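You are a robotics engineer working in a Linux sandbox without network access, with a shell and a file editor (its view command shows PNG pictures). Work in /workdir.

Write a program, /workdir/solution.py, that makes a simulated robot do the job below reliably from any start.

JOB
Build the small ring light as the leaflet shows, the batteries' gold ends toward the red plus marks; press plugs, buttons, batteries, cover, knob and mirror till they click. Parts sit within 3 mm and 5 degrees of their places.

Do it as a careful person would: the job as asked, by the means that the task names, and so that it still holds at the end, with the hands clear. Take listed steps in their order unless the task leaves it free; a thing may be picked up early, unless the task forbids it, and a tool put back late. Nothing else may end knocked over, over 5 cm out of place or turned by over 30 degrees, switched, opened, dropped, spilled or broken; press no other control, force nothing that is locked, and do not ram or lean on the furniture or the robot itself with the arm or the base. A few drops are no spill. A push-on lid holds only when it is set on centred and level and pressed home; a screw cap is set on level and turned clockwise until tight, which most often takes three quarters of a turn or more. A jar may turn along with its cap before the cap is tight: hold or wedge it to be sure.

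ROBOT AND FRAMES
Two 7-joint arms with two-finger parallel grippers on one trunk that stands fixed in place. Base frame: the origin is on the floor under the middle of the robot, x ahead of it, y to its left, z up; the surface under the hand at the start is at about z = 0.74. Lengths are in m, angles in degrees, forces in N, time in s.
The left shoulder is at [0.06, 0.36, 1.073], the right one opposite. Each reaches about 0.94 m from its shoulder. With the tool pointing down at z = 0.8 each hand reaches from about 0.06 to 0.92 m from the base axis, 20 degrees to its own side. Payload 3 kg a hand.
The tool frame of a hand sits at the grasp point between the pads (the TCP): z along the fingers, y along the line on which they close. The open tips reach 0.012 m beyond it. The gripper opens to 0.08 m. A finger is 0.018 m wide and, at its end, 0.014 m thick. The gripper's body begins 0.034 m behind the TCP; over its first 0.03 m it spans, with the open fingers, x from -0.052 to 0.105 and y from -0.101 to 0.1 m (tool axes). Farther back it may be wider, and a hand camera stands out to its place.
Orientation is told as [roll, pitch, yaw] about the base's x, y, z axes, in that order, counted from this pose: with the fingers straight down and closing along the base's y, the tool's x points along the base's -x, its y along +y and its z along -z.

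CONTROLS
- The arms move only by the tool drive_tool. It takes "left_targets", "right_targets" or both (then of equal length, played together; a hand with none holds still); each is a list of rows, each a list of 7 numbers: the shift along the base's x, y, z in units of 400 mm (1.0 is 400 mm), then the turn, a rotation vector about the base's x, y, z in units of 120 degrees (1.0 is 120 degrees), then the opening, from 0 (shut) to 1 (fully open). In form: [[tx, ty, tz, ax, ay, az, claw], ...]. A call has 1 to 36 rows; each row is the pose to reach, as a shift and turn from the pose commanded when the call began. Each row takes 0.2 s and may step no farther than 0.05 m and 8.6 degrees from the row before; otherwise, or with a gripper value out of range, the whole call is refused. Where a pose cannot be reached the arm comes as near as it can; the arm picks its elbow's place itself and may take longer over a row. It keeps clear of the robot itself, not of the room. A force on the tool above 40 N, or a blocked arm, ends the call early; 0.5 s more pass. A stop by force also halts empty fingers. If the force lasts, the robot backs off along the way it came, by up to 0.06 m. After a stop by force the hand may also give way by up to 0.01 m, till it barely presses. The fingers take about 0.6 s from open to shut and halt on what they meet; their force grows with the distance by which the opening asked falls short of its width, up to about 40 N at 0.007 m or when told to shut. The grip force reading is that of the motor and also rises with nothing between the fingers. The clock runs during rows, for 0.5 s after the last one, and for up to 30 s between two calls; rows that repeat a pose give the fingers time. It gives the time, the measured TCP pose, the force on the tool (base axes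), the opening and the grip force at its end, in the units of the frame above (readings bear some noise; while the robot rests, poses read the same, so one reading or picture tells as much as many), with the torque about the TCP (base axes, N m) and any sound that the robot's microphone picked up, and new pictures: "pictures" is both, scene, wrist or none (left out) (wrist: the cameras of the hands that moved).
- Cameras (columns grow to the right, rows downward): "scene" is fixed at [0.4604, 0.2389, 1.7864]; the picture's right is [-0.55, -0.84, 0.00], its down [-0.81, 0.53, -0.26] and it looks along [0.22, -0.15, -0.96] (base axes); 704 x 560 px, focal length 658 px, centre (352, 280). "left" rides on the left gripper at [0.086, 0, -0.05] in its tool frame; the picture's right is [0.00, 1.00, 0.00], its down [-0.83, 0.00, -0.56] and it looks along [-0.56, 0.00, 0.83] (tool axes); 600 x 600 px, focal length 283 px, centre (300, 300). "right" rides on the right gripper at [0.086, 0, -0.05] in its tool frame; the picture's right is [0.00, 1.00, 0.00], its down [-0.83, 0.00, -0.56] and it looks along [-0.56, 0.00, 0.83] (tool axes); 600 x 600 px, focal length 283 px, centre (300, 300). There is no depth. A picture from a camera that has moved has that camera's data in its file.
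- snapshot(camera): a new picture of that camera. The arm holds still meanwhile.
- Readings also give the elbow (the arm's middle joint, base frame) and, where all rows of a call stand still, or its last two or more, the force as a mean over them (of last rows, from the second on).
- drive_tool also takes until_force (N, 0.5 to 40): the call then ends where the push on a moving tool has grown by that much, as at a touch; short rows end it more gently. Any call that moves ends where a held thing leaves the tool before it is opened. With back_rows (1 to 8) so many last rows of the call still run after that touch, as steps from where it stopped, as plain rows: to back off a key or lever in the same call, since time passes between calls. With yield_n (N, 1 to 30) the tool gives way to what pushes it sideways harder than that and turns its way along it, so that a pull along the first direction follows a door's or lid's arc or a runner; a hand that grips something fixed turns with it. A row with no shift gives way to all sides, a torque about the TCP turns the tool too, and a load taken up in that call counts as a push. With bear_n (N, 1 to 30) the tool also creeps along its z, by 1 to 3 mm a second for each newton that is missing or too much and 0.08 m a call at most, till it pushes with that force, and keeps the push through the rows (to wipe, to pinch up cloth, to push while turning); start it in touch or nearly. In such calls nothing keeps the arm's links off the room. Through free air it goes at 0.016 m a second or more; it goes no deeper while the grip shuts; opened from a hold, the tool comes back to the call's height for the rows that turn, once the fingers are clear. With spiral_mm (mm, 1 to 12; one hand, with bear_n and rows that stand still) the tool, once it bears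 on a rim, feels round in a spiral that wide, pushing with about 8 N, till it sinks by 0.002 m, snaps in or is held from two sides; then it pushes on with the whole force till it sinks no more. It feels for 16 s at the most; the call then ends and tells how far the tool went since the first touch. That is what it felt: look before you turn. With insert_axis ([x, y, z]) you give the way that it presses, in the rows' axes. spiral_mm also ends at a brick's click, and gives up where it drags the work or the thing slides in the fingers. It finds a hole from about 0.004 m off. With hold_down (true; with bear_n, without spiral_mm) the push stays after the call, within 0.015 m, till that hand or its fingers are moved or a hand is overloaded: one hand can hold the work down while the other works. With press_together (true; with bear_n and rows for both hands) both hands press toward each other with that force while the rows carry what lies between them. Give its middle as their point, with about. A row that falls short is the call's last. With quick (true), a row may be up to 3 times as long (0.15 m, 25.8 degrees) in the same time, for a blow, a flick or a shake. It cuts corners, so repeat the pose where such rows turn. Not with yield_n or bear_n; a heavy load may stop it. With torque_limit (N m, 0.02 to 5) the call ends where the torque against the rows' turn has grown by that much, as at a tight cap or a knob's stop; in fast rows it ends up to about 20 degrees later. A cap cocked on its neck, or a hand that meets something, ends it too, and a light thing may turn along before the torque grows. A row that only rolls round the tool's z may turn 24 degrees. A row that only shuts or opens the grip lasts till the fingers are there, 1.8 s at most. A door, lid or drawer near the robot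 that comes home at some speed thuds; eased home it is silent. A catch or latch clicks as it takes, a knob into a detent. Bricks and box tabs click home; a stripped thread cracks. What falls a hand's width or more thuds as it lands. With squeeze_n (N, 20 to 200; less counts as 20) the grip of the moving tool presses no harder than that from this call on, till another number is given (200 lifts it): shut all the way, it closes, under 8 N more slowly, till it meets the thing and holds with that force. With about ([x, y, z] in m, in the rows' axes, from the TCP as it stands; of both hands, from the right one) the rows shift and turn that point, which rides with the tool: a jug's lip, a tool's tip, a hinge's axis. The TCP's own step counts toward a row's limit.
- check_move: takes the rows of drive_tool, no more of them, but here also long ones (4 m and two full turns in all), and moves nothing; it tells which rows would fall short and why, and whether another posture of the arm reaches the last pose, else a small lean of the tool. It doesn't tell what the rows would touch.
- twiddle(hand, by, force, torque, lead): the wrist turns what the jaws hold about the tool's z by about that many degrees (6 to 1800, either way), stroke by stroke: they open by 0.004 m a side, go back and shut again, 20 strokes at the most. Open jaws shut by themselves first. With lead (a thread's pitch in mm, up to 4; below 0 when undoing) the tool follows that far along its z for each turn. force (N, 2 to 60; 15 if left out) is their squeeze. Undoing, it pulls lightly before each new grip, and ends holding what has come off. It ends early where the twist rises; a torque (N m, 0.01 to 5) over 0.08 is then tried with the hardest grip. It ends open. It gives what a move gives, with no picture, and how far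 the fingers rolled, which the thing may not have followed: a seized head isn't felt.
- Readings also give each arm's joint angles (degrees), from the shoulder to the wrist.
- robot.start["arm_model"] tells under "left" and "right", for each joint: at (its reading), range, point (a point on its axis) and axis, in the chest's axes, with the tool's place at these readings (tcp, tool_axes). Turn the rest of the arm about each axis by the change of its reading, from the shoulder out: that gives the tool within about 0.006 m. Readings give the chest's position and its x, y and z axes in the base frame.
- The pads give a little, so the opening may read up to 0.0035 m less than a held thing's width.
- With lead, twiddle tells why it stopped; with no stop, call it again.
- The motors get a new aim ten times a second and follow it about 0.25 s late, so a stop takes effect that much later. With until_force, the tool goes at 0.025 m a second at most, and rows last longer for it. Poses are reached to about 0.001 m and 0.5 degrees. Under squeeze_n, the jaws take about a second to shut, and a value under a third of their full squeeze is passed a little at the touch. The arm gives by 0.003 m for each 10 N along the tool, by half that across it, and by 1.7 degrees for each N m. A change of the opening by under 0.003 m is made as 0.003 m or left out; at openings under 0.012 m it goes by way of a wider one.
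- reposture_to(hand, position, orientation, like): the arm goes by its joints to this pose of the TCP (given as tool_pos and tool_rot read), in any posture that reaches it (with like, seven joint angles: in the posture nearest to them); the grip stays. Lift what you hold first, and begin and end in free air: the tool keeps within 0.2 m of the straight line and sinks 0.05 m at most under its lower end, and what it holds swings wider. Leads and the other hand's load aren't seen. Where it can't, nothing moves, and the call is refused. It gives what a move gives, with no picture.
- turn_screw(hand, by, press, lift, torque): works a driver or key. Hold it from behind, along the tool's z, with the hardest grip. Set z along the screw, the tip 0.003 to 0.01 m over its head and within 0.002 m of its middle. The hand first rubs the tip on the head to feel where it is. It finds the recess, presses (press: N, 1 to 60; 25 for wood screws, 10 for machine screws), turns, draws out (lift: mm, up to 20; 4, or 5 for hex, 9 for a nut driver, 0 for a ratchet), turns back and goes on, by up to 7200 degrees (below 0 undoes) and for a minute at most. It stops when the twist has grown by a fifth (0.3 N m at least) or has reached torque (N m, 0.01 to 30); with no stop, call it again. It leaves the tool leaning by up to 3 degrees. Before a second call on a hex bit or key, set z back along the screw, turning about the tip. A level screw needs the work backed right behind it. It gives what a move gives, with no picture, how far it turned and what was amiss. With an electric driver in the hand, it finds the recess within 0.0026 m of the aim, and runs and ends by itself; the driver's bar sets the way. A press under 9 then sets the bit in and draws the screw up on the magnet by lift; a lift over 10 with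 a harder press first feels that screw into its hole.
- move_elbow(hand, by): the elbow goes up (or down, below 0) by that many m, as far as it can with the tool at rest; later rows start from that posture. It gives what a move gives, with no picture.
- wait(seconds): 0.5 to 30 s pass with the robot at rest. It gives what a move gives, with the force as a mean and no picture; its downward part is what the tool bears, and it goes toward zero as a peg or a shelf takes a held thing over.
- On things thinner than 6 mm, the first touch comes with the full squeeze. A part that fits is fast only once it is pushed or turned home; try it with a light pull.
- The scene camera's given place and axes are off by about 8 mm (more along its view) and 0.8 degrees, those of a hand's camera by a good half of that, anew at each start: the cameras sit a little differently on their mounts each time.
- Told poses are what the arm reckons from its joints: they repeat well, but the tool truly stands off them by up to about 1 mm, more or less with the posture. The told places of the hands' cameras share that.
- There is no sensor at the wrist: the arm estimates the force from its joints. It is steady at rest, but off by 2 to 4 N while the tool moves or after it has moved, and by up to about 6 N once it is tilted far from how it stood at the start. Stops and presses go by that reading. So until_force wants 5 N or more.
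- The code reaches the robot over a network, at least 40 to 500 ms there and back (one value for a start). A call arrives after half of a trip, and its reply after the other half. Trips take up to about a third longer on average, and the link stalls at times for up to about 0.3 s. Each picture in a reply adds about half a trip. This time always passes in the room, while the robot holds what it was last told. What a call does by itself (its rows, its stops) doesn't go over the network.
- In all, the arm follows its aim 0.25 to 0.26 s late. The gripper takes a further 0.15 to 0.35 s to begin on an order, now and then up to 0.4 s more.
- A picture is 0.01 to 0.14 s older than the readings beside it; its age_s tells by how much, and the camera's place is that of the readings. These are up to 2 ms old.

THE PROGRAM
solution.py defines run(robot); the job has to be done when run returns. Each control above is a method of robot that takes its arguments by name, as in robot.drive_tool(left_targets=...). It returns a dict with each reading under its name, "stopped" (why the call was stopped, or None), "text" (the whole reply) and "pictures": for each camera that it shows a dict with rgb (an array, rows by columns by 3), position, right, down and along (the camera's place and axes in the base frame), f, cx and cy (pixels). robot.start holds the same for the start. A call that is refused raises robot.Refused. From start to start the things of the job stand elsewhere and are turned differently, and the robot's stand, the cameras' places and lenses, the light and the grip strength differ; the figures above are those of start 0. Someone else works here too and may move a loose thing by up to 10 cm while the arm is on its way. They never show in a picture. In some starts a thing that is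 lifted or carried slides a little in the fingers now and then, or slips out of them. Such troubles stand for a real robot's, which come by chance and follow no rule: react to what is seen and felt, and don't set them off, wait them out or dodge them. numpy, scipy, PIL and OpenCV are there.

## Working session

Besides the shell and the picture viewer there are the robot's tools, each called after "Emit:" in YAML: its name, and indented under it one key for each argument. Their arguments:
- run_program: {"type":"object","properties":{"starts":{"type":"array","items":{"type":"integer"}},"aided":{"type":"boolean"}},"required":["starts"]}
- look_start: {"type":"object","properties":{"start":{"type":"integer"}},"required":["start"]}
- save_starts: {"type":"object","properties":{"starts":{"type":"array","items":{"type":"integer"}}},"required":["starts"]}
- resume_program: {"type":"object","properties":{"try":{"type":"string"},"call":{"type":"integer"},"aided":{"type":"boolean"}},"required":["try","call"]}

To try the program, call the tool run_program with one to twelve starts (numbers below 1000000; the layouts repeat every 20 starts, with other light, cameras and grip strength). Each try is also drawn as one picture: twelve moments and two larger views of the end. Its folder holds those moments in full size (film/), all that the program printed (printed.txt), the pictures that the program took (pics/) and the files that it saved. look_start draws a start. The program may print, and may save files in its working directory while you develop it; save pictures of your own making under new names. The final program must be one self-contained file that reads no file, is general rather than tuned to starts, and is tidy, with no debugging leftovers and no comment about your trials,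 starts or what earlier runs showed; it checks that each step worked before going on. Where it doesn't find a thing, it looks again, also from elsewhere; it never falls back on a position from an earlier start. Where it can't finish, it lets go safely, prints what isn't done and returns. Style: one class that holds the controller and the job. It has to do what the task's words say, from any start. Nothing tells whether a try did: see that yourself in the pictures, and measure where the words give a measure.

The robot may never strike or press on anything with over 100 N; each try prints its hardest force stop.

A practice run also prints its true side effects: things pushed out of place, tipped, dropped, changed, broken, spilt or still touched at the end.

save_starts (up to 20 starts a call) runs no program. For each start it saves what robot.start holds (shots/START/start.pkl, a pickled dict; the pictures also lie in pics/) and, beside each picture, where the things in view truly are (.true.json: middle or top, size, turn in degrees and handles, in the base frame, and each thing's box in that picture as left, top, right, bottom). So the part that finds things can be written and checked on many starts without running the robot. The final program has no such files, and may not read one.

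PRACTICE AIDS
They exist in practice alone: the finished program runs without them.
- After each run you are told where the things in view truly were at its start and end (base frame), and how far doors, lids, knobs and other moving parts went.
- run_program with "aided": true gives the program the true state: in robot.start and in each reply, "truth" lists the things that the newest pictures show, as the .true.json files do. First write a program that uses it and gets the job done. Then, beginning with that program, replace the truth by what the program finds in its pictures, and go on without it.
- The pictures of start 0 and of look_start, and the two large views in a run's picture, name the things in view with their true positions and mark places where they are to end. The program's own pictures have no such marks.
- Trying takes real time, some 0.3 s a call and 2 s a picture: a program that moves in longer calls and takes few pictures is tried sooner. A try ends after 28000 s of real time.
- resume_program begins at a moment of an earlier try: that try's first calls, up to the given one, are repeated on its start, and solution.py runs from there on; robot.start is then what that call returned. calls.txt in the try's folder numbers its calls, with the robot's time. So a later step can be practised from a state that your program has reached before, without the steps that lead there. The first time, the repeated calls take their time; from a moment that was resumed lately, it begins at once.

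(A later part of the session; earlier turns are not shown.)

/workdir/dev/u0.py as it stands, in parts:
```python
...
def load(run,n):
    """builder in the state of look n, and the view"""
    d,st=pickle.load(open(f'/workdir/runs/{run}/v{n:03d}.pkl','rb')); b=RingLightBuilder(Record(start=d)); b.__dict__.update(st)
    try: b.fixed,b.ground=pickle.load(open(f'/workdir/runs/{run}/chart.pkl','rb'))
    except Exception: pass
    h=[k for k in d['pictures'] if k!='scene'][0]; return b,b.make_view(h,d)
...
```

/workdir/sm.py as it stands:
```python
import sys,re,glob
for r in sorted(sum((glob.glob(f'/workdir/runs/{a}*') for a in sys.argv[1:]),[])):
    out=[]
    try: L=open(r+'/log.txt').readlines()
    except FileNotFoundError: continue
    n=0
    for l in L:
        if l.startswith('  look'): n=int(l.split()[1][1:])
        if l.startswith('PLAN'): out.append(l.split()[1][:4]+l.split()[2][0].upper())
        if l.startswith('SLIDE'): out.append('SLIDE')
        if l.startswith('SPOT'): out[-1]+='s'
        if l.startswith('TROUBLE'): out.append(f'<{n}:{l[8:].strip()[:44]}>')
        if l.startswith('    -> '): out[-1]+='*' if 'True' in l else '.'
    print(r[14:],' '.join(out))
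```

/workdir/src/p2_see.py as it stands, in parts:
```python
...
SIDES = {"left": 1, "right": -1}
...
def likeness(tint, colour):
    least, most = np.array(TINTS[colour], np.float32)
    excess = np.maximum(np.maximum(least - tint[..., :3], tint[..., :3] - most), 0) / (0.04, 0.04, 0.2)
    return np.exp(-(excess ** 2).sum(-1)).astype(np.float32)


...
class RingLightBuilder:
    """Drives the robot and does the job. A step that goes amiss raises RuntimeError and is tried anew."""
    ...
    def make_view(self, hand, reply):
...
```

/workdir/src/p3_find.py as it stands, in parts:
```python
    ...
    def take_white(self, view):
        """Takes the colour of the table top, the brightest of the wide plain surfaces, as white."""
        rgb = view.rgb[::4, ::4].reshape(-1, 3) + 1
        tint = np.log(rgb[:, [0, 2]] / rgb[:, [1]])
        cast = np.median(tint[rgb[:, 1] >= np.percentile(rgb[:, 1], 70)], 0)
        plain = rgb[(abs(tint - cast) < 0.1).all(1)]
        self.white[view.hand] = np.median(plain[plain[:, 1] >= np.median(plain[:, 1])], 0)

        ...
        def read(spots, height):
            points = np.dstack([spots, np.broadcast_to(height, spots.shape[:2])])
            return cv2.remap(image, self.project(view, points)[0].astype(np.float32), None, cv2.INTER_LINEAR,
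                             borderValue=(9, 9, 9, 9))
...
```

```bash
cd /workdir/dev; cat > t4.py <<'E'
exec(open('u0.py').read())
rows=[]; T={}
for s in range(1000,1160):
    st=pickle.load(open(f'/workdir/shots/{s}/start.pkl','rb')); b=RingLightBuilder(Record(start=st))
    for h in SIDES:
        v=b.make_view(h,st); b.take_white(v); w=b.white[h]
        raw=st['pictures'][h]['rgb'].astype('f')
        level=np.log((v.rgb+4)/(w+4)); im=np.dstack([level[...,0]-level[...,1],level[...,2]-level[...,1],level.max(2)])
        m=(likeness(im,'table')>.5)
        noise=np.median(abs(raw[...,1]-cv2.blur(raw[...,1],(5,5)))[m])
        rough=np.hypot(*np.gradient(cv2.GaussianBlur(level[...,1],(0,0),0.8)))
        g=np.hypot(*np.gradient(raw[...,1])); g2=np.hypot(*np.gradient(cv2.GaussianBlur(raw[...,1],(0,0),2)))
        sharp=np.percentile(g,99.7)/np.percentile(g2,99.7)
        tr=im[(im[...,0]<-.08)&(im[...,0]>-.4)&(im[...,2]>-.8)]
        rows.append((s,h=='right',np.log(w[0]/w[1]),np.log(w[2]/w[1]),w[1],noise,np.percentile(rough[m],50),sharp,*np.median(tr,0),(raw.max(2)>=254).mean(),st['pictures'][h]['f']))
        for t in json.load(open(f'/workdir/shots/{s}/pics/000_{h}.true.json'))['things']:
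            x0,y0,x1,y1=t['box']; n=t['name']
            if min(x0,y0)<5 or max(x1,y1)>590: continue
            P=im[y0:y1+1,x0:x1+1].reshape(-1,3)
            key={'link plug':(1,0,0),'lock button':(1,-.5,0),'curved diffuser':(0,0,1),'curved lamp board':(-1,0,0),'battery cover':(1,1,0),'blue battery':(-1,1,0),'dimmer knob':(1,1,0)}.get(n)
            if key is None or len(P)<50: continue
            k=P@key; q={'battery cover':(40,70),'curved diffuser':(75,95),'curved lamp board':(90,98)}.get(n,(70,90)); lo,hi=np.percentile(k,q)
            T.setdefault(n,[]).append((s,*np.median(P[(k>=lo)&(k<=hi)],0)))
R=np.array(rows,float); np.set_printoptions(precision=3)
print('red blue level noise rough sharp trayR trayB trayL clipped f'); print(np.percentile(R[:,2:],[0,2,10,50,90,98,100],axis=0))
for c in range(2,12): print(c,R[np.argsort(R[:,c])[[0,1,2,-3,-2,-1]],0].astype(int))
for n,A in T.items(): A=np.array(A); print(n,len(A),np.percentile(A[:,1:],[1,10,50,90,99],axis=0).T.round(2).tolist())
E
python3 t4.py
```

```text
Traceback (most recent call last):
  File "/workdir/dev/t4.py", line 17, in <module>
    x0,y0,x1,y1=t['box']; n=t['name']
                ~^^^^^^^
KeyError: 'box'
```

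```bash
cd /workdir/dev; sed -i "s/x0,y0,x1,y1=t\['box'\]/x0,y0,x1,y1=t.get('box',[0]*4)/" t4.py; python3 t4.py
```

```text
red blue level noise rough sharp trayR trayB trayL clipped f
[[ -0.025  -0.173 116.609   0.56    0.002   1.8    -0.206  -0.076  -0.642   0.    283.   ]
 [  0.009  -0.157 131.056   0.6     0.003   1.882  -0.201  -0.061  -0.594   0.    283.   ]
 [  0.05   -0.139 144.252   0.68    0.003   2.053  -0.197  -0.053  -0.551   0.    283.   ]
 [  0.084  -0.11  175.649   1.1     0.005   2.668  -0.19   -0.026  -0.29    0.    283.   ]
 [  0.119  -0.08  215.05    1.764   0.007   3.458  -0.183  -0.02   -0.223   0.045 283.   ]
 [  0.138  -0.064 229.582   2.      0.008   3.857  -0.176  -0.015  -0.181   0.114 283.   ]
 [  0.162  -0.053 254.946   2.12    0.009   4.181  -0.103  -0.007  -0.142   0.333 283.   ]]
2 [1020 1002 1032 1123 1065 1101]
3 [1114 1034 1101 1020 1002 1032]
4 [1000 1076 1137 1087 1052 1044]
5 [1021 1029 1141 1093 1023 1146]
6 [1152 1036 1052 1014 1129 1017]
7 [1026 1049 1089 1100 1125 1151]
8 [1050 1140 1046 1037 1146 1044]
9 [1046 1044 1148 1087 1071 1035]
10 [1148 1063 1099 1035 1087 1075]
11 [1016 1016 1017 1017 1052 1044]
curved lamp board 457 [[-0.93, -0.89, -0.76, -0.67, -0.61], [-0.46, -0.41, -0.4, -0.38, -0.37], [-0.93, -0.62, -0.41, -0.36, -0.31]]
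link plug 493 [[0.87, 0.98, 1.06, 1.15, 1.26], [-0.37, -0.32, -0.26, -0.21, -0.15], [-0.45, -0.32, -0.16, -0.02, 0.05]]
lock button 761 [[0.26, 0.29, 0.32, 0.34, 0.36], [-0.47, -0.34, -0.3, -0.27, -0.24], [-0.64, -0.54, -0.29, -0.08, -0.02]]
blue battery 249 [[-0.48, -0.45, -0.42, -0.37, -0.3], [0.53, 0.65, 0.7, 0.73, 0.74], [-0.38, -0.32, -0.26, -0.21, -0.15]]
curved diffuser 490 [[-0.04, -0.03, -0.02, -0.01, 0.01], [-0.02, 0.0, 0.02, 0.03, 0.04], [-0.24, -0.13, 0.17, 0.32, 0.34]]
battery cover 153 [[-0.03, -0.03, -0.01, 0.01, 0.02], [-0.01, 0.0, 0.04, 0.06, 0.07], [-0.81, -0.74, -0.43, -0.2, -0.16]]
dimmer knob 1 [[0.46, 0.46, 0.46, 0.46, 0.46], [0.2, 0.2, 0.2, 0.2, 0.2], [-0.09, -0.09, -0.09, -0.09, -0.09]]
```

Emit:
run_program:
  starts: [1044,1052,1087,1000,1076,1146,1026,1020,1035,278]

```text
start 1044: the program ran to its end; ended at 856 s after 612 calls; force stops 0; side effects: none; picture: runs/036_start1044/film.png
truly, at the start (base frame, m): ring light housing middle [0.652, 0.096, 0.753], turned 82.0 degrees; curved lamp board middle [0.716, 0.451, 0.757], turned -79.0 degrees; curved diffuser middle [0.748, -0.232, 0.75], turned -85.0 degrees; curved lamp board middle [0.66, 0.44, 0.757], turned -79.0 degrees; curved diffuser middle [0.69, -0.237, 0.75], turned -85.0 degrees; curved lamp board middle [0.603, 0.428, 0.757], turned -79.0 degrees; curved diffuser middle [0.633, -0.243, 0.75], turned -85.0 degrees; link plug middle [0.744, 0.324, 0.748], turned -79.0 degrees; lock button middle [0.738, -0.102, 0.749], turned -85.0 degrees; link plug middle [0.693, 0.314, 0.748], turned -79.0 degrees; lock button middle [0.683, -0.107, 0.749], turned -85.0 degrees; link plug middle [0.642, 0.304, 0.748], turned -79.0 degrees; lock button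 middle [0.628, -0.112, 0.749], turned -85.0 degrees; blue battery middle [0.522, 0.446, 0.755], turned -79.0 degrees; blue battery middle [0.538, 0.362, 0.755], turned -79.0 degrees; battery cover middle [0.569, -0.282, 0.749], turned -85.0 degrees
truly, at the end (base frame, m): ring light housing middle [0.649, 0.097, 0.753], turned 83.0 degrees; curved diffuser middle [0.582, 0.152, 0.754], turned 23.0 degrees; curved lamp board middle [0.569, 0.059, 0.75], turned 143.0 degrees; curved diffuser middle [0.656, 0.096, 0.754], turned -97.0 degrees; curved lamp board middle [0.582, 0.152, 0.75], turned 23.0 degrees; curved diffuser middle [0.571, 0.059, 0.754], turned 144.0 degrees; link plug middle [0.642, 0.155, 0.753], turned -21.0 degrees; lock button middle [0.629, 0.042, 0.766], turned -76.0 degrees; lock button middle [0.537, 0.11, 0.766], turned -46.0 degrees; link plug middle [0.629, 0.042, 0.753], turned -144.0 degrees; lock button middle [0.642, 0.155, 0.766], turned -47.0 degrees; blue battery middle [0.705, 0.09, 0.757], turned 83.0 degrees; blue battery middle [0.723, 0.088, 0.757], turned 83.0 degrees; battery cover middle [0.714, 0.089, 0.764], turned -97.0 degrees; dimmer knob middle [0.758, 0.084, 0.757], turned -70.0 degrees; small round mirror middle [0.603, 0.103, 0.757], turned -46.0 degrees
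T: the diffuser does not go into its seat
The ring light is built.

start 1052: the program ran to its end; ended at 659 s after 518 calls; force stops 0; side effects: none; picture: runs/036_start1052/film.png
truly, at the start (base frame, m): ring light housing middle [0.523, 0.06, 0.753], turned -90.0 degrees; curved lamp board middle [0.609, 0.359, 0.757], turned -92.0 degrees; curved diffuser middle [0.639, -0.233, 0.75], turned -77.0 degrees; curved lamp board middle [0.552, 0.361, 0.757], turned -92.0 degrees; curved diffuser middle [0.583, -0.246, 0.75], turned -77.0 degrees; curved lamp board middle [0.494, 0.363, 0.757], turned -92.0 degrees; curved diffuser middle [0.526, -0.258, 0.75], turned -77.0 degrees; link plug middle [0.607, 0.229, 0.748], turned -92.0 degrees; lock button middle [0.613, -0.106, 0.749], turned -77.0 degrees; link plug middle [0.555, 0.231, 0.748], turned -92.0 degrees; lock button middle [0.559, -0.118, 0.749], turned -77.0 degrees; link plug middle [0.503, 0.233, 0.748], turned -92.0 degrees; lock button middle [0.505, -0.13, 0.749], turned -77.0 degrees; blue battery middle [0.419, 0.399, 0.755], turned -92.0 degrees; blue battery middle [0.416, 0.314, 0.755], turned -92.0 degrees; battery cover middle [0.468, -0.305, 0.749], turned -77.0 degrees
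truly, at the end (base frame, m): ring light housing middle [0.518, 0.06, 0.753], turned -90.0 degrees; curved diffuser middle [0.592, 0.013, 0.754], turned -150.0 degrees; curved diffuser middle [0.511, 0.06, 0.754], turned 89.0 degrees; curved diffuser middle [0.592, 0.106, 0.754], turned -31.0 degrees; link plug middle [0.631, 0.059, 0.753], turned -71.0 degrees; lock button middle [0.532, 0.117, 0.766], turned -63.0 degrees; link plug middle [0.531, 0.002, 0.753], turned 169.0 degrees; lock button middle [0.531, 0.002, 0.766], turned -77.0 degrees; link plug middle [0.532, 0.117, 0.752], turned -137.0 degrees; lock button middle [0.631, 0.059, 0.766], turned -78.0 degrees; battery cover middle [0.453, 0.06, 0.764], turned -90.0 degrees; dimmer knob middle [0.409, 0.06, 0.757], turned -77.0 degrees; small round mirror middle [0.565, 0.059, 0.757], turned -77.0 degrees; left ring light part tray middle [0.515, 0.321, 0.746], turned -92.0 degrees; right ring light part tray middle [0.539, -0.212, 0.746], turned -77.0 degrees
The ring light is built.

start 1087: the program ran to its end; ended at 892 s after 607 calls; force stops 0; side effects: none; picture: runs/036_start1087/film.png
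truly, at the start (base frame, m): ring light housing middle [0.758, -0.039, 0.753], turned 97.0 degrees; curved lamp board middle [0.846, 0.295, 0.757], turned -106.0 degrees; curved diffuser middle [0.836, -0.387, 0.75], turned -95.0 degrees; curved lamp board middle [0.79, 0.311, 0.757], turned -106.0 degrees; curved diffuser middle [0.778, -0.382, 0.75], turned -95.0 degrees; curved lamp board middle [0.734, 0.327, 0.757], turned -106.0 degrees; curved diffuser middle [0.72, -0.377, 0.75], turned -95.0 degrees; link plug middle [0.811, 0.17, 0.748], turned -106.0 degrees; lock button middle [0.849, -0.257, 0.749], turned -95.0 degrees; link plug middle [0.761, 0.184, 0.748], turned -106.0 degrees; lock button middle [0.794, -0.253, 0.749], turned -95.0 degrees; link plug middle [0.712, 0.198, 0.748], turned -106.0 degrees; lock button middle [0.739, -0.248, 0.749], turned -95.0 degrees; blue battery middle [0.67, 0.38, 0.755], turned -106.0 degrees; blue battery middle [0.647, 0.298, 0.755], turned -106.0 degrees; battery cover middle [0.651, -0.405, 0.749], turned -95.0 degrees
truly, at the end (base frame, m): ring light housing middle [0.676, 0.009, 0.753], turned 122.0 degrees; curved lamp board middle [0.589, 0.01, 0.75], turned 62.0 degrees; curved diffuser middle [0.589, 0.01, 0.754], turned 62.0 degrees; curved diffuser middle [0.638, -0.069, 0.754], turned -178.0 degrees; curved diffuser middle [0.682, 0.013, 0.754], turned -58.0 degrees; link plug middle [0.58, -0.05, 0.752], turned -59.0 degrees; lock button middle [0.634, 0.05, 0.766], turned -63.0 degrees; lock button middle [0.58, -0.05, 0.766], turned -78.0 degrees; link plug middle [0.694, -0.047, 0.753], turned -119.0 degrees; lock button middle [0.694, -0.047, 0.766], turned -77.0 degrees; blue battery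 middle [0.724, 0.039, 0.757], turned 122.0 degrees; blue battery middle [0.739, 0.049, 0.757], turned 121.0 degrees; battery cover middle [0.731, 0.044, 0.764], turned -58.0 degrees; dimmer knob middle [0.769, 0.067, 0.757], turned -60.0 degrees; small round mirror middle [0.636, -0.016, 0.757], turned -63.0 degrees; right ring light part tray middle [0.747, -0.337, 0.746], turned -95.0 degrees
T: the diffuser was not where it had been
The ring light is built.

start 1000: the program ran to its end; ended at 866 s after 579 calls; force stops 0; side effects: none; picture: runs/036_start1000/film.png
truly, at the start (base frame, m): ring light housing middle [0.738, 0.167, 0.753], turned -96.0 degrees; curved lamp board middle [0.786, 0.476, 0.757], turned -95.0 degrees; curved diffuser middle [0.771, -0.206, 0.75], turned -87.0 degrees; curved lamp board middle [0.728, 0.481, 0.757], turned -95.0 degrees; curved diffuser middle [0.713, -0.209, 0.75], turned -87.0 degrees; curved lamp board middle [0.671, 0.486, 0.757], turned -95.0 degrees; curved diffuser middle [0.655, -0.212, 0.75], turned -87.0 degrees; link plug middle [0.776, 0.346, 0.748], turned -95.0 degrees; lock button middle [0.766, -0.076, 0.749], turned -87.0 degrees; link plug middle [0.724, 0.351, 0.748], turned -95.0 degrees; lock button middle [0.711, -0.079, 0.749], turned -87.0 degrees; link plug middle [0.672, 0.356, 0.748], turned -95.0 degrees; lock button middle [0.656, -0.082, 0.749], turned -87.0 degrees; blue battery middle [0.598, 0.526, 0.755], turned -95.0 degrees; blue battery middle [0.59, 0.442, 0.755], turned -95.0 degrees; battery cover middle [0.59, -0.249, 0.749], turned -87.0 degrees
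truly, at the end (base frame, m): ring light housing middle [0.657, 0.129, 0.753], turned -106.0 degrees; curved diffuser middle [0.74, 0.153, 0.754], turned -46.0 degrees; curved diffuser middle [0.65, 0.13, 0.754], turned 74.0 degrees; curved diffuser middle [0.713, 0.063, 0.754], turned -166.0 degrees; link plug middle [0.765, 0.097, 0.752], turned -112.0 degrees; lock button middle [0.654, 0.07, 0.766], turned -59.0 degrees; link plug middle [0.654, 0.07, 0.752], turned -51.0 degrees; lock button middle [0.765, 0.097, 0.766], turned -73.0 degrees; link plug middle [0.685, 0.18, 0.752], turned -172.0 degrees; lock button middle [0.685, 0.18, 0.766], turned -73.0 degrees; blue battery middle [0.585, 0.149, 0.758], turned -106.0 degrees; battery cover middle [0.594, 0.147, 0.764], turned -106.0 degrees; dimmer knob middle [0.551, 0.159, 0.757], turned -113.0 degrees; small round mirror middle [0.701, 0.116, 0.757], turned -58.0 degrees; left ring light part tray middle [0.689, 0.442, 0.746], turned -95.0 degrees; right ring light part tray middle [0.676, -0.169, 0.746], turned -87.0 degrees
T: the cover was not where it had been
The ring light is built.

start 1076: the program ran to its end; ended at 776 s after 581 calls; force stops 0; side effects: none; picture: runs/036_start1076/film.png
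truly, at the start (base frame, m): ring light housing middle [0.733, 0.025, 0.753], turned 95.0 degrees; curved lamp board middle [0.759, 0.376, 0.757], turned -84.0 degrees; curved diffuser middle [0.768, -0.272, 0.75], turned -88.0 degrees; curved lamp board middle [0.701, 0.37, 0.757], turned -84.0 degrees; curved diffuser middle [0.71, -0.274, 0.75], turned -88.0 degrees; curved lamp board middle [0.644, 0.363, 0.757], turned -84.0 degrees; curved diffuser middle [0.652, -0.276, 0.75], turned -88.0 degrees; link plug middle [0.775, 0.247, 0.748], turned -84.0 degrees; lock button middle [0.765, -0.142, 0.749], turned -88.0 degrees; link plug middle [0.724, 0.242, 0.748], turned -84.0 degrees; lock button middle [0.71, -0.144, 0.749], turned -88.0 degrees; link plug middle [0.672, 0.236, 0.748], turned -84.0 degrees; lock button middle [0.655, -0.146, 0.749], turned -88.0 degrees; blue battery middle [0.564, 0.388, 0.755], turned -84.0 degrees; blue battery middle [0.574, 0.303, 0.755], turned -84.0 degrees; battery cover middle [0.586, -0.311, 0.749], turned -88.0 degrees
truly, at the end (base frame, m): ring light housing middle [0.646, 0.025, 0.753], turned 96.0 degrees; curved diffuser middle [0.569, 0.064, 0.754], turned 36.0 degrees; curved diffuser middle [0.653, 0.026, 0.754], turned -84.0 degrees; curved lamp board middle [0.568, 0.065, 0.75], turned 36.0 degrees; curved diffuser middle [0.578, -0.029, 0.754], turned 156.0 degrees; link plug middle [0.638, -0.033, 0.752], turned -122.0 degrees; lock button middle [0.534, 0.014, 0.766], turned -67.0 degrees; lock button middle [0.638, -0.033, 0.766], turned -67.0 degrees; link plug middle [0.627, 0.081, 0.752], turned 177.0 degrees; lock button middle [0.627, 0.081, 0.766], turned -67.0 degrees; blue battery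 middle [0.72, 0.033, 0.757], turned 95.0 degrees; blue battery middle [0.702, 0.031, 0.757], turned 96.0 degrees; battery cover middle [0.711, 0.032, 0.764], turned -84.0 degrees; dimmer knob middle [0.755, 0.036, 0.757], turned -63.0 degrees; small round mirror middle [0.6, 0.021, 0.757], turned -66.0 degrees; left ring light part tray middle [0.671, 0.324, 0.746], turned -84.0 degrees
The ring light is built.

start 1146: the program ran to its end; ended at 1029 s after 588 calls; force stops 0; side effects: none; picture: runs/036_start1146/film.png
truly, at the start (base frame, m): ring light housing middle [0.732, 0.196, 0.753], turned -98.0 degrees; curved lamp board middle [0.796, 0.503, 0.757], turned -104.0 degrees; curved diffuser middle [0.787, -0.108, 0.75], turned -90.0 degrees; curved lamp board middle [0.74, 0.518, 0.757], turned -104.0 degrees; curved diffuser middle [0.729, -0.108, 0.75], turned -90.0 degrees; curved lamp board middle [0.684, 0.532, 0.757], turned -104.0 degrees; curved diffuser middle [0.671, -0.107, 0.75], turned -90.0 degrees; link plug middle [0.766, 0.377, 0.748], turned -104.0 degrees; lock button middle [0.789, 0.022, 0.749], turned -90.0 degrees; link plug middle [0.715, 0.39, 0.748], turned -104.0 degrees; lock button middle [0.734, 0.022, 0.749], turned -90.0 degrees; link plug middle [0.665, 0.403, 0.748], turned -104.0 degrees; lock button middle [0.679, 0.022, 0.749], turned -90.0 degrees; blue battery middle [0.618, 0.583, 0.755], turned -104.0 degrees; blue battery middle [0.597, 0.501, 0.755], turned -104.0 degrees; battery cover middle [0.603, -0.14, 0.749], turned -90.0 degrees
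truly, at the end (base frame, m): ring light housing middle [0.696, 0.197, 0.753], turned -98.0 degrees; curved lamp board middle [0.688, 0.197, 0.75], turned 82.0 degrees; curved diffuser middle [0.689, 0.197, 0.754], turned 82.0 degrees; curved diffuser middle [0.763, 0.14, 0.754], turned -158.0 degrees; curved diffuser middle [0.776, 0.233, 0.754], turned -39.0 degrees; lock button middle [0.701, 0.138, 0.766], turned -68.0 degrees; link plug middle [0.807, 0.181, 0.753], turned -116.0 degrees; lock button middle [0.807, 0.181, 0.766], turned -68.0 degrees; link plug middle [0.701, 0.138, 0.752], turned -54.0 degrees; lock button middle [0.717, 0.251, 0.766], turned -68.0 degrees; blue battery middle [0.64, 0.205, 0.757], turned -98.0 degrees; blue battery middle [0.622, 0.207, 0.757], turned -98.0 degrees; battery cover middle [0.631, 0.206, 0.764], turned -98.0 degrees; dimmer knob middle [0.588, 0.212, 0.757], turned -112.0 degrees; small round mirror middle [0.742, 0.19, 0.757], turned -69.0 degrees; left ring light part tray middle [0.695, 0.486, 0.746], turned -104.0 degrees
The ring light is built.

start 1026: the program ran to its end; ended at 884 s after 586 calls; force stops 0; side effects: none; picture: runs/036_start1026/film.png
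truly, at the start (base frame, m): ring light housing middle [0.732, 0.197, 0.753], turned -98.0 degrees; curved lamp board middle [0.796, 0.504, 0.757], turned -104.0 degrees; curved diffuser middle [0.787, -0.108, 0.75], turned -90.0 degrees; curved lamp board middle [0.74, 0.518, 0.757], turned -104.0 degrees; curved diffuser middle [0.729, -0.108, 0.75], turned -90.0 degrees; curved lamp board middle [0.684, 0.532, 0.757], turned -104.0 degrees; curved diffuser middle [0.671, -0.107, 0.75], turned -90.0 degrees; link plug middle [0.765, 0.377, 0.748], turned -104.0 degrees; lock button middle [0.789, 0.022, 0.749], turned -90.0 degrees; link plug middle [0.715, 0.39, 0.748], turned -104.0 degrees; lock button middle [0.734, 0.022, 0.749], turned -90.0 degrees; link plug middle [0.665, 0.403, 0.748], turned -104.0 degrees; lock button middle [0.679, 0.023, 0.749], turned -90.0 degrees; blue battery middle [0.618, 0.583, 0.755], turned -104.0 degrees; blue battery middle [0.597, 0.501, 0.755], turned -104.0 degrees; battery cover middle [0.603, -0.14, 0.749], turned -90.0 degrees
truly, at the end (base frame, m): ring light housing middle [0.697, 0.198, 0.753], turned -98.0 degrees; curved diffuser middle [0.69, 0.2, 0.754], turned 82.0 degrees; curved diffuser middle [0.764, 0.142, 0.754], turned -158.0 degrees; curved diffuser middle [0.776, 0.234, 0.754], turned -38.0 degrees; link plug middle [0.809, 0.183, 0.753], turned -118.0 degrees; lock button middle [0.703, 0.14, 0.766], turned -68.0 degrees; lock button middle [0.718, 0.253, 0.766], turned -67.0 degrees; link plug middle [0.703, 0.14, 0.752], turned -56.0 degrees; lock button middle [0.809, 0.183, 0.766], turned -67.0 degrees; blue battery middle [0.641, 0.206, 0.757], turned -98.0 degrees; blue battery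 middle [0.623, 0.208, 0.757], turned -97.0 degrees; battery cover middle [0.632, 0.207, 0.764], turned -98.0 degrees; dimmer knob middle [0.589, 0.213, 0.757], turned -112.0 degrees; small round mirror middle [0.743, 0.192, 0.757], turned -69.0 degrees; left ring light part tray middle [0.696, 0.486, 0.746], turned -104.0 degrees
The ring light is built.

start 1020: the program ran to its end; ended at 1354 s after 994 calls; force stops 0; side effects: none; picture: runs/036_start1020/film.png
truly, at the start (base frame, m): ring light housing middle [0.738, 0.167, 0.753], turned -96.0 degrees; curved lamp board middle [0.786, 0.476, 0.757], turned -95.0 degrees; curved diffuser middle [0.771, -0.206, 0.75], turned -87.0 degrees; curved lamp board middle [0.728, 0.481, 0.757], turned -95.0 degrees; curved diffuser middle [0.713, -0.209, 0.75], turned -87.0 degrees; curved lamp board middle [0.671, 0.486, 0.757], turned -95.0 degrees; curved diffuser middle [0.655, -0.212, 0.75], turned -87.0 degrees; link plug middle [0.776, 0.346, 0.748], turned -95.0 degrees; lock button middle [0.766, -0.076, 0.749], turned -87.0 degrees; link plug middle [0.724, 0.351, 0.748], turned -95.0 degrees; lock button middle [0.711, -0.079, 0.749], turned -87.0 degrees; link plug middle [0.672, 0.356, 0.748], turned -95.0 degrees; lock button middle [0.656, -0.082, 0.749], turned -87.0 degrees; blue battery middle [0.598, 0.526, 0.755], turned -95.0 degrees; blue battery middle [0.59, 0.442, 0.755], turned -95.0 degrees; battery cover middle [0.59, -0.249, 0.749], turned -87.0 degrees
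truly, at the end (base frame, m): ring light housing middle [0.656, 0.127, 0.753], turned -109.0 degrees; curved lamp board middle [0.649, 0.129, 0.75], turned 71.0 degrees; curved diffuser middle [0.741, 0.147, 0.754], turned -49.0 degrees; curved diffuser middle [0.649, 0.129, 0.754], turned 71.0 degrees; curved diffuser middle [0.711, 0.059, 0.754], turned -169.0 degrees; link plug middle [0.651, 0.068, 0.752], turned -54.0 degrees; lock button middle [0.651, 0.068, 0.766], turned -61.0 degrees; link plug middle [0.763, 0.091, 0.753], turned -114.0 degrees; lock button middle [0.763, 0.091, 0.766], turned -76.0 degrees; lock button middle [0.687, 0.176, 0.766], turned -75.0 degrees; blue battery middle [0.586, 0.15, 0.757], turned -109.0 degrees; battery cover middle [0.594, 0.147, 0.764], turned -109.0 degrees; dimmer knob middle [0.552, 0.161, 0.757], turned -115.0 degrees; small round mirror middle [0.7, 0.112, 0.757], turned -61.0 degrees; left ring light part tray middle [0.689, 0.443, 0.746], turned -95.0 degrees; right ring light part tray middle [0.676, -0.169, 0.746], turned -87.0 degrees
T: the button does not go into its seat
T: the button does not go into its seat
T: the button does not go into its seat
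T: the button does not go into its seat
T: the button does not go into its seat
T: the button does not go into its seat
T: the button does not go into its seat
The ring light is built.

start 1035: the program ran to its end; ended at 671 s after 524 calls; force stops 0; side effects: none; picture: runs/036_start1035/film.png
truly, at the start (base frame, m): ring light housing middle [0.584, 0.001, 0.753], turned -89.0 degrees; curved lamp board middle [0.674, 0.367, 0.757], turned -82.0 degrees; curved diffuser middle [0.685, -0.301, 0.75], turned -93.0 degrees; curved lamp board middle [0.616, 0.359, 0.757], turned -82.0 degrees; curved diffuser middle [0.627, -0.298, 0.75], turned -93.0 degrees; curved lamp board middle [0.559, 0.352, 0.757], turned -82.0 degrees; curved diffuser middle [0.569, -0.296, 0.75], turned -93.0 degrees; link plug middle [0.693, 0.238, 0.748], turned -82.0 degrees; lock button middle [0.693, -0.172, 0.749], turned -93.0 degrees; link plug middle [0.641, 0.231, 0.748], turned -82.0 degrees; lock button middle [0.638, -0.169, 0.749], turned -93.0 degrees; link plug middle [0.59, 0.225, 0.748], turned -82.0 degrees; lock button middle [0.583, -0.166, 0.749], turned -93.0 degrees; blue battery middle [0.479, 0.374, 0.755], turned -82.0 degrees; blue battery middle [0.49, 0.29, 0.755], turned -82.0 degrees; battery cover middle [0.5, -0.325, 0.749], turned -93.0 degrees
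truly, at the end (base frame, m): ring light housing middle [0.579, 0.002, 0.753], turned -90.0 degrees; curved diffuser middle [0.653, 0.049, 0.754], turned -30.0 degrees; curved diffuser middle [0.572, 0.002, 0.754], turned 90.0 degrees; curved lamp board middle [0.652, 0.049, 0.75], turned -29.0 degrees; curved diffuser middle [0.654, -0.045, 0.754], turned -150.0 degrees; link plug middle [0.593, -0.055, 0.753], turned 173.0 degrees; lock button middle [0.692, 0.002, 0.766], turned -77.0 degrees; link plug middle [0.692, 0.002, 0.752], turned -67.0 degrees; lock button middle [0.592, 0.059, 0.766], turned -77.0 degrees; link plug middle [0.592, 0.059, 0.752], turned -128.0 degrees; lock button middle [0.593, -0.055, 0.766], turned -77.0 degrees; blue battery middle [0.505, 0.001, 0.757], turned -90.0 degrees; battery cover middle [0.514, 0.001, 0.764], turned -90.0 degrees; dimmer knob middle [0.47, 0.001, 0.757], turned -67.0 degrees; small round mirror middle [0.626, 0.002, 0.757], turned -77.0 degrees; left ring light part tray middle [0.587, 0.313, 0.746], turned -82.0 degrees
The ring light is built.

start 278: the program ran to its end; ended at 516 s after 348 calls; force stops 0; side effects: none; picture: runs/036_start278/film.png
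truly, at the start (base frame, m): ring light housing middle [0.591, 0.178, 0.753], turned -84.0 degrees; curved lamp board middle [0.693, 0.492, 0.757], turned -90.0 degrees; curved diffuser middle [0.661, -0.134, 0.75], turned -90.0 degrees; curved lamp board middle [0.635, 0.492, 0.757], turned -90.0 degrees; curved diffuser middle [0.603, -0.135, 0.75], turned -90.0 degrees; curved lamp board middle [0.577, 0.493, 0.757], turned -90.0 degrees; curved diffuser middle [0.545, -0.135, 0.75], turned -90.0 degrees; link plug middle [0.695, 0.362, 0.748], turned -90.0 degrees; lock button middle [0.662, -0.004, 0.749], turned -90.0 degrees; link plug middle [0.643, 0.362, 0.748], turned -90.0 degrees; lock button middle [0.607, -0.005, 0.749], turned -90.0 degrees; link plug middle [0.591, 0.362, 0.748], turned -90.0 degrees; lock button middle [0.552, -0.005, 0.749], turned -90.0 degrees; blue battery middle [0.501, 0.526, 0.755], turned -90.0 degrees; blue battery middle [0.501, 0.441, 0.755], turned -90.0 degrees; battery cover middle [0.478, -0.168, 0.749], turned -90.0 degrees
truly, at the end (base frame, m): ring light housing middle [0.589, 0.174, 0.753], turned -85.0 degrees; curved lamp board middle [0.657, 0.228, 0.75], turned -25.0 degrees; curved diffuser middle [0.69, -0.434, 0.746], turned 120.0 degrees; curved diffuser middle [0.657, 0.228, 0.754], turned -25.0 degrees; curved lamp board middle [0.581, 0.174, 0.75], turned 95.0 degrees; curved diffuser middle [0.666, 0.134, 0.754], turned -146.0 degrees; link plug middle [0.607, 0.119, 0.752], turned -25.0 degrees; lock button middle [0.662, -0.004, 0.749], turned -90.0 degrees; link plug middle [0.597, 0.233, 0.753], turned -146.0 degrees; lock button middle [0.607, -0.005, 0.749], turned -90.0 degrees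; link plug middle [0.701, 0.185, 0.752], turned -85.0 degrees; lock button middle [0.552, -0.005, 0.749], turned -90.0 degrees; blue battery middle [0.501, 0.526, 0.755], turned -90.0 degrees; blue battery middle [0.501, 0.441, 0.755], turned -90.0 degrees; battery cover middle [0.478, -0.168, 0.749], turned -90.0 degrees; dimmer knob middle [0.52, 0.363, 0.751], turned -90.0 degrees
T: the right hand did not arrive: stopped in row 4 (right hand): the arm 
T: the right hand did not arrive: stopped in row 2 (right hand): the arm 
T: the right hand did not arrive: stopped in row 2 (right hand): the arm 
T: the right hand did not arrive: stopped in row 2 (right hand): the arm 
T: the right hand did not arrive: stopped in row 2 (right hand): the arm 
T: the right hand did not arrive: stopped in row 2 (right hand): the arm 
T: the right hand did not arrive: stopped in row 2 (right hand): the arm 
T: the right hand did not arrive: stopped in row 2 (right hand): the arm 
T: the right hand did not arrive: stopped in row 2 (right hand): the arm 
T: the right hand did not arrive: stopped in row 2 (right hand): the arm 
T: the right hand did not arrive: stopped in row 2 (right hand): the arm 
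T: the right hand did not arrive: stopped in row 2 (right hand): the arm 
T: the right hand did not arrive: stopped in row 2 (right hand): the arm 
T: the right hand did not arrive: stopped in row 2 (right hand): the arm 
T: the right hand did not arrive: stopped in row 2 (right hand): the arm 
T: the right hand did not arrive: stopped in row 2 (right hand): the arm 
T: the right hand did not arrive: stopped in row 2 (right hand): the arm 
T: the right hand did not arrive: stopped in row 2 (right hand): the arm 
T: the right hand did not arrive: stopped in row 2 (right hand): the arm 
T: the right hand did not arrive: stopped in row 2 (right hand): the arm 
T: the right hand did not arrive: stopped in row 2 (right hand): the arm 
T: the right hand did not arrive: stopped in row 2 (right hand): the arm 
Not done: diffuser, button, button, button, battery, battery, mirror, knob, cover.
```

```bash
cd /workdir; python3 sm.py 036 | cut -c1-420; grep -n "PLAN diff" runs/036_start278/log.txt; awk '/PLAN diffuser/{c++} c>=3' runs/036_start278/log.txt | head -24 | cut -c1-330; tail -5 runs/036_start278/log.txt | cut -c1-300; tail -32 runs/036_start278/calls.txt | head -12 | cut -c1-200
```

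```text
036_start1000 SLIDE boarL. boarL. boarL. plugL* plugL* plugL* diffR. diffR. diffRs. diffL. buttR* buttL* buttL* battL* battL.* mirrL* knobL...* coveR <75:the cover was not where it had been advance>> coveR*
036_start1020 SLIDE boarL. boarL. boarL. plugL* plugL* plugL* diffR. diffR. diffRs. diffL. buttR* buttL..* buttL....... <61:the button does not go into its seat advance>....... <62:the button does not go into its seat advance>....... <63:the button does not go into its seat advance>s. buttL....... <67:the button does not go into its seat advance>....... <68:the button does not go into its seat advance>....... <69:the
036_start1026 SLIDE boarL. boarL. boarL. plugL* plugL* plugL* diffL. diffRs. diffL. diffRs. diffL. buttL* buttL* buttLs. buttL* battL* battL.* mirrL* knobL* coveL*
036_start1035 boarL. boarL. boarL. plugL* plugL* plugL* diffR. diffR. diffR. buttR* buttR* buttR* battL* battL.* mirrR* knobL* coveR*
036_start1044 boarL. boarL. boarL... plugL* plugL* plugL* diffR....... <38:the diffuser does not go into its seat advan>. diffR. diffR. buttR* buttR* buttL* battL* battL.* mirrR* knobL* coveRs. coveL*
036_start1052 boarL. boarL. boarL. plugL* plugL* plugL* diffR. diffR. diffR. buttR* buttR* buttL* battL* battL.* mirrR* knobL* coveR*
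036_start1076 SLIDE boarL. boarL. boarL... plugL* plugL* plugL* diffR. diffR. diffR. buttR* buttR* buttR* battL* battLs. battL.* mirrR* knobL* coveR*
036_start1087 SLIDE boarL. boarL. boarLs. boarL. plugL* plugL* plugL* diffR. diffR <46:the diffuser was not where it had been advan> diffR. diffR. buttR* buttR* buttRs. buttR* battL* battL.* mirrR* knobL* coveR*
036_start1146 SLIDE boarL. boarL. boarL. plugL* plugL* plugL* diffL. diffRs. diffL. diffRs. diffL. buttL* buttL* buttLs. buttL* battL* battL.* mirrL* knobL* coveL*
036_start278 boarL. boarL. boarL. plugL* plugL* plugL* diffL. diffL. diffRs. diffR <46:the right hand did not arrive: stopped in ro> diffR <46:the right hand did not arrive: stopped in ro> diffR <47:the right hand did not arrive: stopped in ro> diffR <48:the right hand did not arrive: stopped in ro> diffR <49:the right hand did not arrive: stopped in ro> diffR <50:the right hand did not arrive: stopped in ro> diffR <
102:PLAN diffuser left cost 2.0 at [614.5 -134.6 762.1 y-89.9 s0.0] makeshift False cpu 0.1
115:PLAN diffuser left cost 3.2 at [556.4 -135.1 762.1 y-90.1 s0.0] makeshift False cpu 0.1
129:PLAN diffuser right cost 33.8 at [672.8 -134.3 762.1 y90.2 s0.0] makeshift False cpu 0.1
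140:PLAN diffuser right cost 3.7 at [680.8 -439.6 758.7 y120.0 s0.0] makeshift False cpu 0.1
142:PLAN diffuser right cost 3.7 at [680.8 -439.6 758.7 y120.0 s0.0] makeshift False cpu 0.1
144:PLAN diffuser right cost 3.7 at [680.8 -439.6 758.7 y120.0 s0.0] makeshift False cpu 0.1
147:PLAN diffuser right cost 3.7 at [680.8 -439.6 758.7 y120.0 s0.0] makeshift False cpu 0.1
150:PLAN diffuser right cost 3.7 at [680.8 -439.6 758.7 y120.0 s0.0] makeshift False cpu 0.1
153:PLAN diffuser right cost 3.7 at [680.8 -439.6 758.7 y120.0 s0.0] makeshift False cpu 0.1
156:PLAN diffuser right cost 3.7 at [680.8 -439.6 758.7 y120.0 s0.0] makeshift False cpu 0.1
158:PLAN diffuser right cost 3.7 at [680.8 -439.6 758.7 y120.0 s0.0] makeshift False cpu 0.1
161:PLAN diffuser right cost 3.7 at [680.8 -439.6 758.7 y120.0 s0.0] makeshift False cpu 0.0
164:PLAN diffuser right cost 3.7 at [680.8 -439.6 758.7 y120.0 s0.0] makeshift False cpu 0.0
167:PLAN diffuser right cost 3.7 at [680.8 -439.6 758.7 y120.0 s0.0] makeshift False cpu 0.1
170:PLAN diffuser right cost 3.7 at [680.8 -439.6 758.7 y120.0 s0.0] makeshift False cpu 0.0
173:PLAN diffuser right cost 3.7 at [680.8 -439.6 758.7 y120.0 s0.0] makeshift False cpu 0.1
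176:PLAN diffuser right cost 3.7 at [680.8 -439.6 758.7 y120.0 s0.0] makeshift False cpu 0.1
179:PLAN diffuser right cost 3.7 at [680.8 -439.6 758.7 y120.0 s0.0] makeshift False cpu 0.1
182:PLAN diffuser right cost 3.7 at [680.8 -439.6 758.7 y120.0 s0.0] makeshift False cpu 0.1
185:PLAN diffuser right cost 3.7 at [680.8 -439.6 758.7 y120.0 s0.0] makeshift False cpu 0.0
188:PLAN diffuser right cost 3.7 at [680.8 -439.6 758.7 y120.0 s0.0] makeshift False cpu 0.1
191:PLAN diffuser right cost 3.7 at [680.8 -439.6 758.7 y120.0 s0.0] makeshift False cpu 0.1
194:PLAN diffuser right cost 3.7 at [680.8 -439.6 758.7 y120.0 s0.0] makeshift False cpu 0.2
197:PLAN diffuser right cost 3.7 at [680.8 -439.6 758.7 y120.0 s0.0] makeshift False cpu 0.1
200:PLAN diffuser right cost 3.7 at [680.8 -439.6 758.7 y120.0 s0.0] makeshift False cpu 0.1
PLAN diffuser right cost 33.8 at [672.8 -134.3 762.1 y90.2 s0.0] makeshift False cpu 0.1
    park left swivel 82 -> 12 q=[-0.2, -31.9, 3.7, 157.7, 2.2, 54.4, 1.7]
  look v044 right [620.2 -133.9 802.6 y90.2 s0.2] t=391.9 from pick q=[9.8, 34.1, 12.0, 114.3, -12.4, 32.8, -60.0]
  look v045 right [673.2 -133.9 802.4 y90.2 s0.2] t=394.2 from pick q=[9.3, 40.6, 11.7, 102.2, -12.3, 38.4, -62.4]
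    refit diffuser in track_part [672.7 -134.5 743.5 y0.3 s0.0] step [-0.99 -0.18 -0.1   0.    0.    0.12] sup 0.92
    grasp off [0.58 0.08 0.27] gap 24.9 F [ 0.4 -0.8  1.4] grip 27.5
SPOT [680.0 -440.0 740.2 y-150.0 s0.0] hand [680.8 -439.6 758.7 y-60.0 s0.0] cpu 20.7
  look v046 right [681.3 -439.6 802.3 y-60.1 s0.3] t=415.8 from set_down q=[11.5, 38.3, -19.3, 108.6, 20.6, 36.5, 39.4]
    refit diffuser in track_held [680.4 -440.0 779.2 y-150.2 s0.3] step [-0.04 -0.08 -4.63 -0.16 -0.02 -0.04] sup 0.95
    lower [680.8 -439.6 763.3 y-60.0 s0.2] 8.8(-0.2,0.3)F3 5.2(0.4,-0.0)F2 2.7(0.3,-0.1)F2 1.5(0.6,-0.1)F2 -0.4(-0.0,0.4)F2 -0.9(0.2,0.2)F4 -0.9(0.2,0.2)F7/-1,2 -0.9(0.2,0.2)F5
    -> False -0.9 gap 24.6
PLAN diffuser right cost 3.7 at [680.8 -439.6 758.7 y120.0 s0.0] makeshift False cpu 0.1
TROUBLE the right hand did not arrive: stopped in row 4 (right hand): the arm was blocked (forearm on something outside); the commanded pose is now the measured one advance>pick>travel>sweep>move>move
PLAN diffuser right cost 3.7 at [680.8 -439.6 758.7 y120.0 s0.0] makeshift False cpu 0.1
TROUBLE the right hand did not arrive: stopped in row 2 (right hand): the arm was blocked (forearm on something outside); the commanded pose is now the measured one advance>pick>travel>sweep>move>move
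PLAN diffuser right cost 3.7 at [680.8 -439.6 758.7 y120.0 s0.0] makeshift False cpu 0.1
  look v047 right [712.8 -416.0 803.6 y119.9 s0.4] t=438.7 from pick q=[-17.1, 40.8, 13.0, 102.1, -13.8, 38.4, -116.4]
TROUBLE the right hand did not arrive: stopped in row 2 (right hand): the arm was blocked (forearm on something outside); the commanded pose is now the measured one advance>pick>travel>sweep>move>move
PLAN diffuser right cost 3.7 at [680.8 -439.6 758.7 y120.0 s0.0] makeshift False cpu 0.1
  look v048 right [712.0 -415.5 802.8 y120.2 s0.3] t=442.2 from pick q=[-17.2, 40.8, 13.1, 102.2, -13.8, 38.3, -116.6]
TROUBLE the right hand did not arrive: stopped in row 2 (right hand): the arm was blocked (forearm on something outside); the commanded pose is now the measured one advance>pick>travel>sweep>move>move
PLAN diffuser right cost 3.7 at [680.8 -439.6 758.7 y120.0 s0.0] makeshift False cpu 0.1
  look v049 right [711.7 -416.8 802.2 y119.8 s0.3] t=446.5 from pick q=[-14.4, 40.4, 10.0, 102.3, -10.6, 38.0, -118.2]
TROUBLE the right hand did not arrive: stopped in row 2 (right hand): the arm was blocked; the commanded pose is now the measured one advance>pick>travel>sweep>move>move
    refit diffuser in track_part [680.1 -439.5 739.8 y-149.7 s0.0] step [-0.36 -0.36 -0.39  0.    0.    0.3 ] sup 0.89
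    grasp off [-0.31 -0.04 30.18] gap 33.6 F [ 0.6 -1.6  4.1] grip 0.0
TROUBLE the right hand did not arrive: stopped in row 2 (right hand): the arm was blocked; the commanded pose is now the measured one advance>pick>grasp>grasp>move>move
    park right swivel 27 -> 10 q=[-0.2, -32.1, 3.6, 157.8, 2.2, 54.2, 1.4]
END
317 476.0 s drive_tool
318 476.9 s drive_tool
319 478.1 s drive_tool
320 479.6 s drive_tool
321 480.5 s drive_tool
322 481.7 s drive_tool
323 483.2 s drive_tool
324 484.1 s drive_tool
325 485.3 s drive_tool
326 486.9 s drive_tool
327 487.7 s drive_tool
328 488.9 s drive_tool
```

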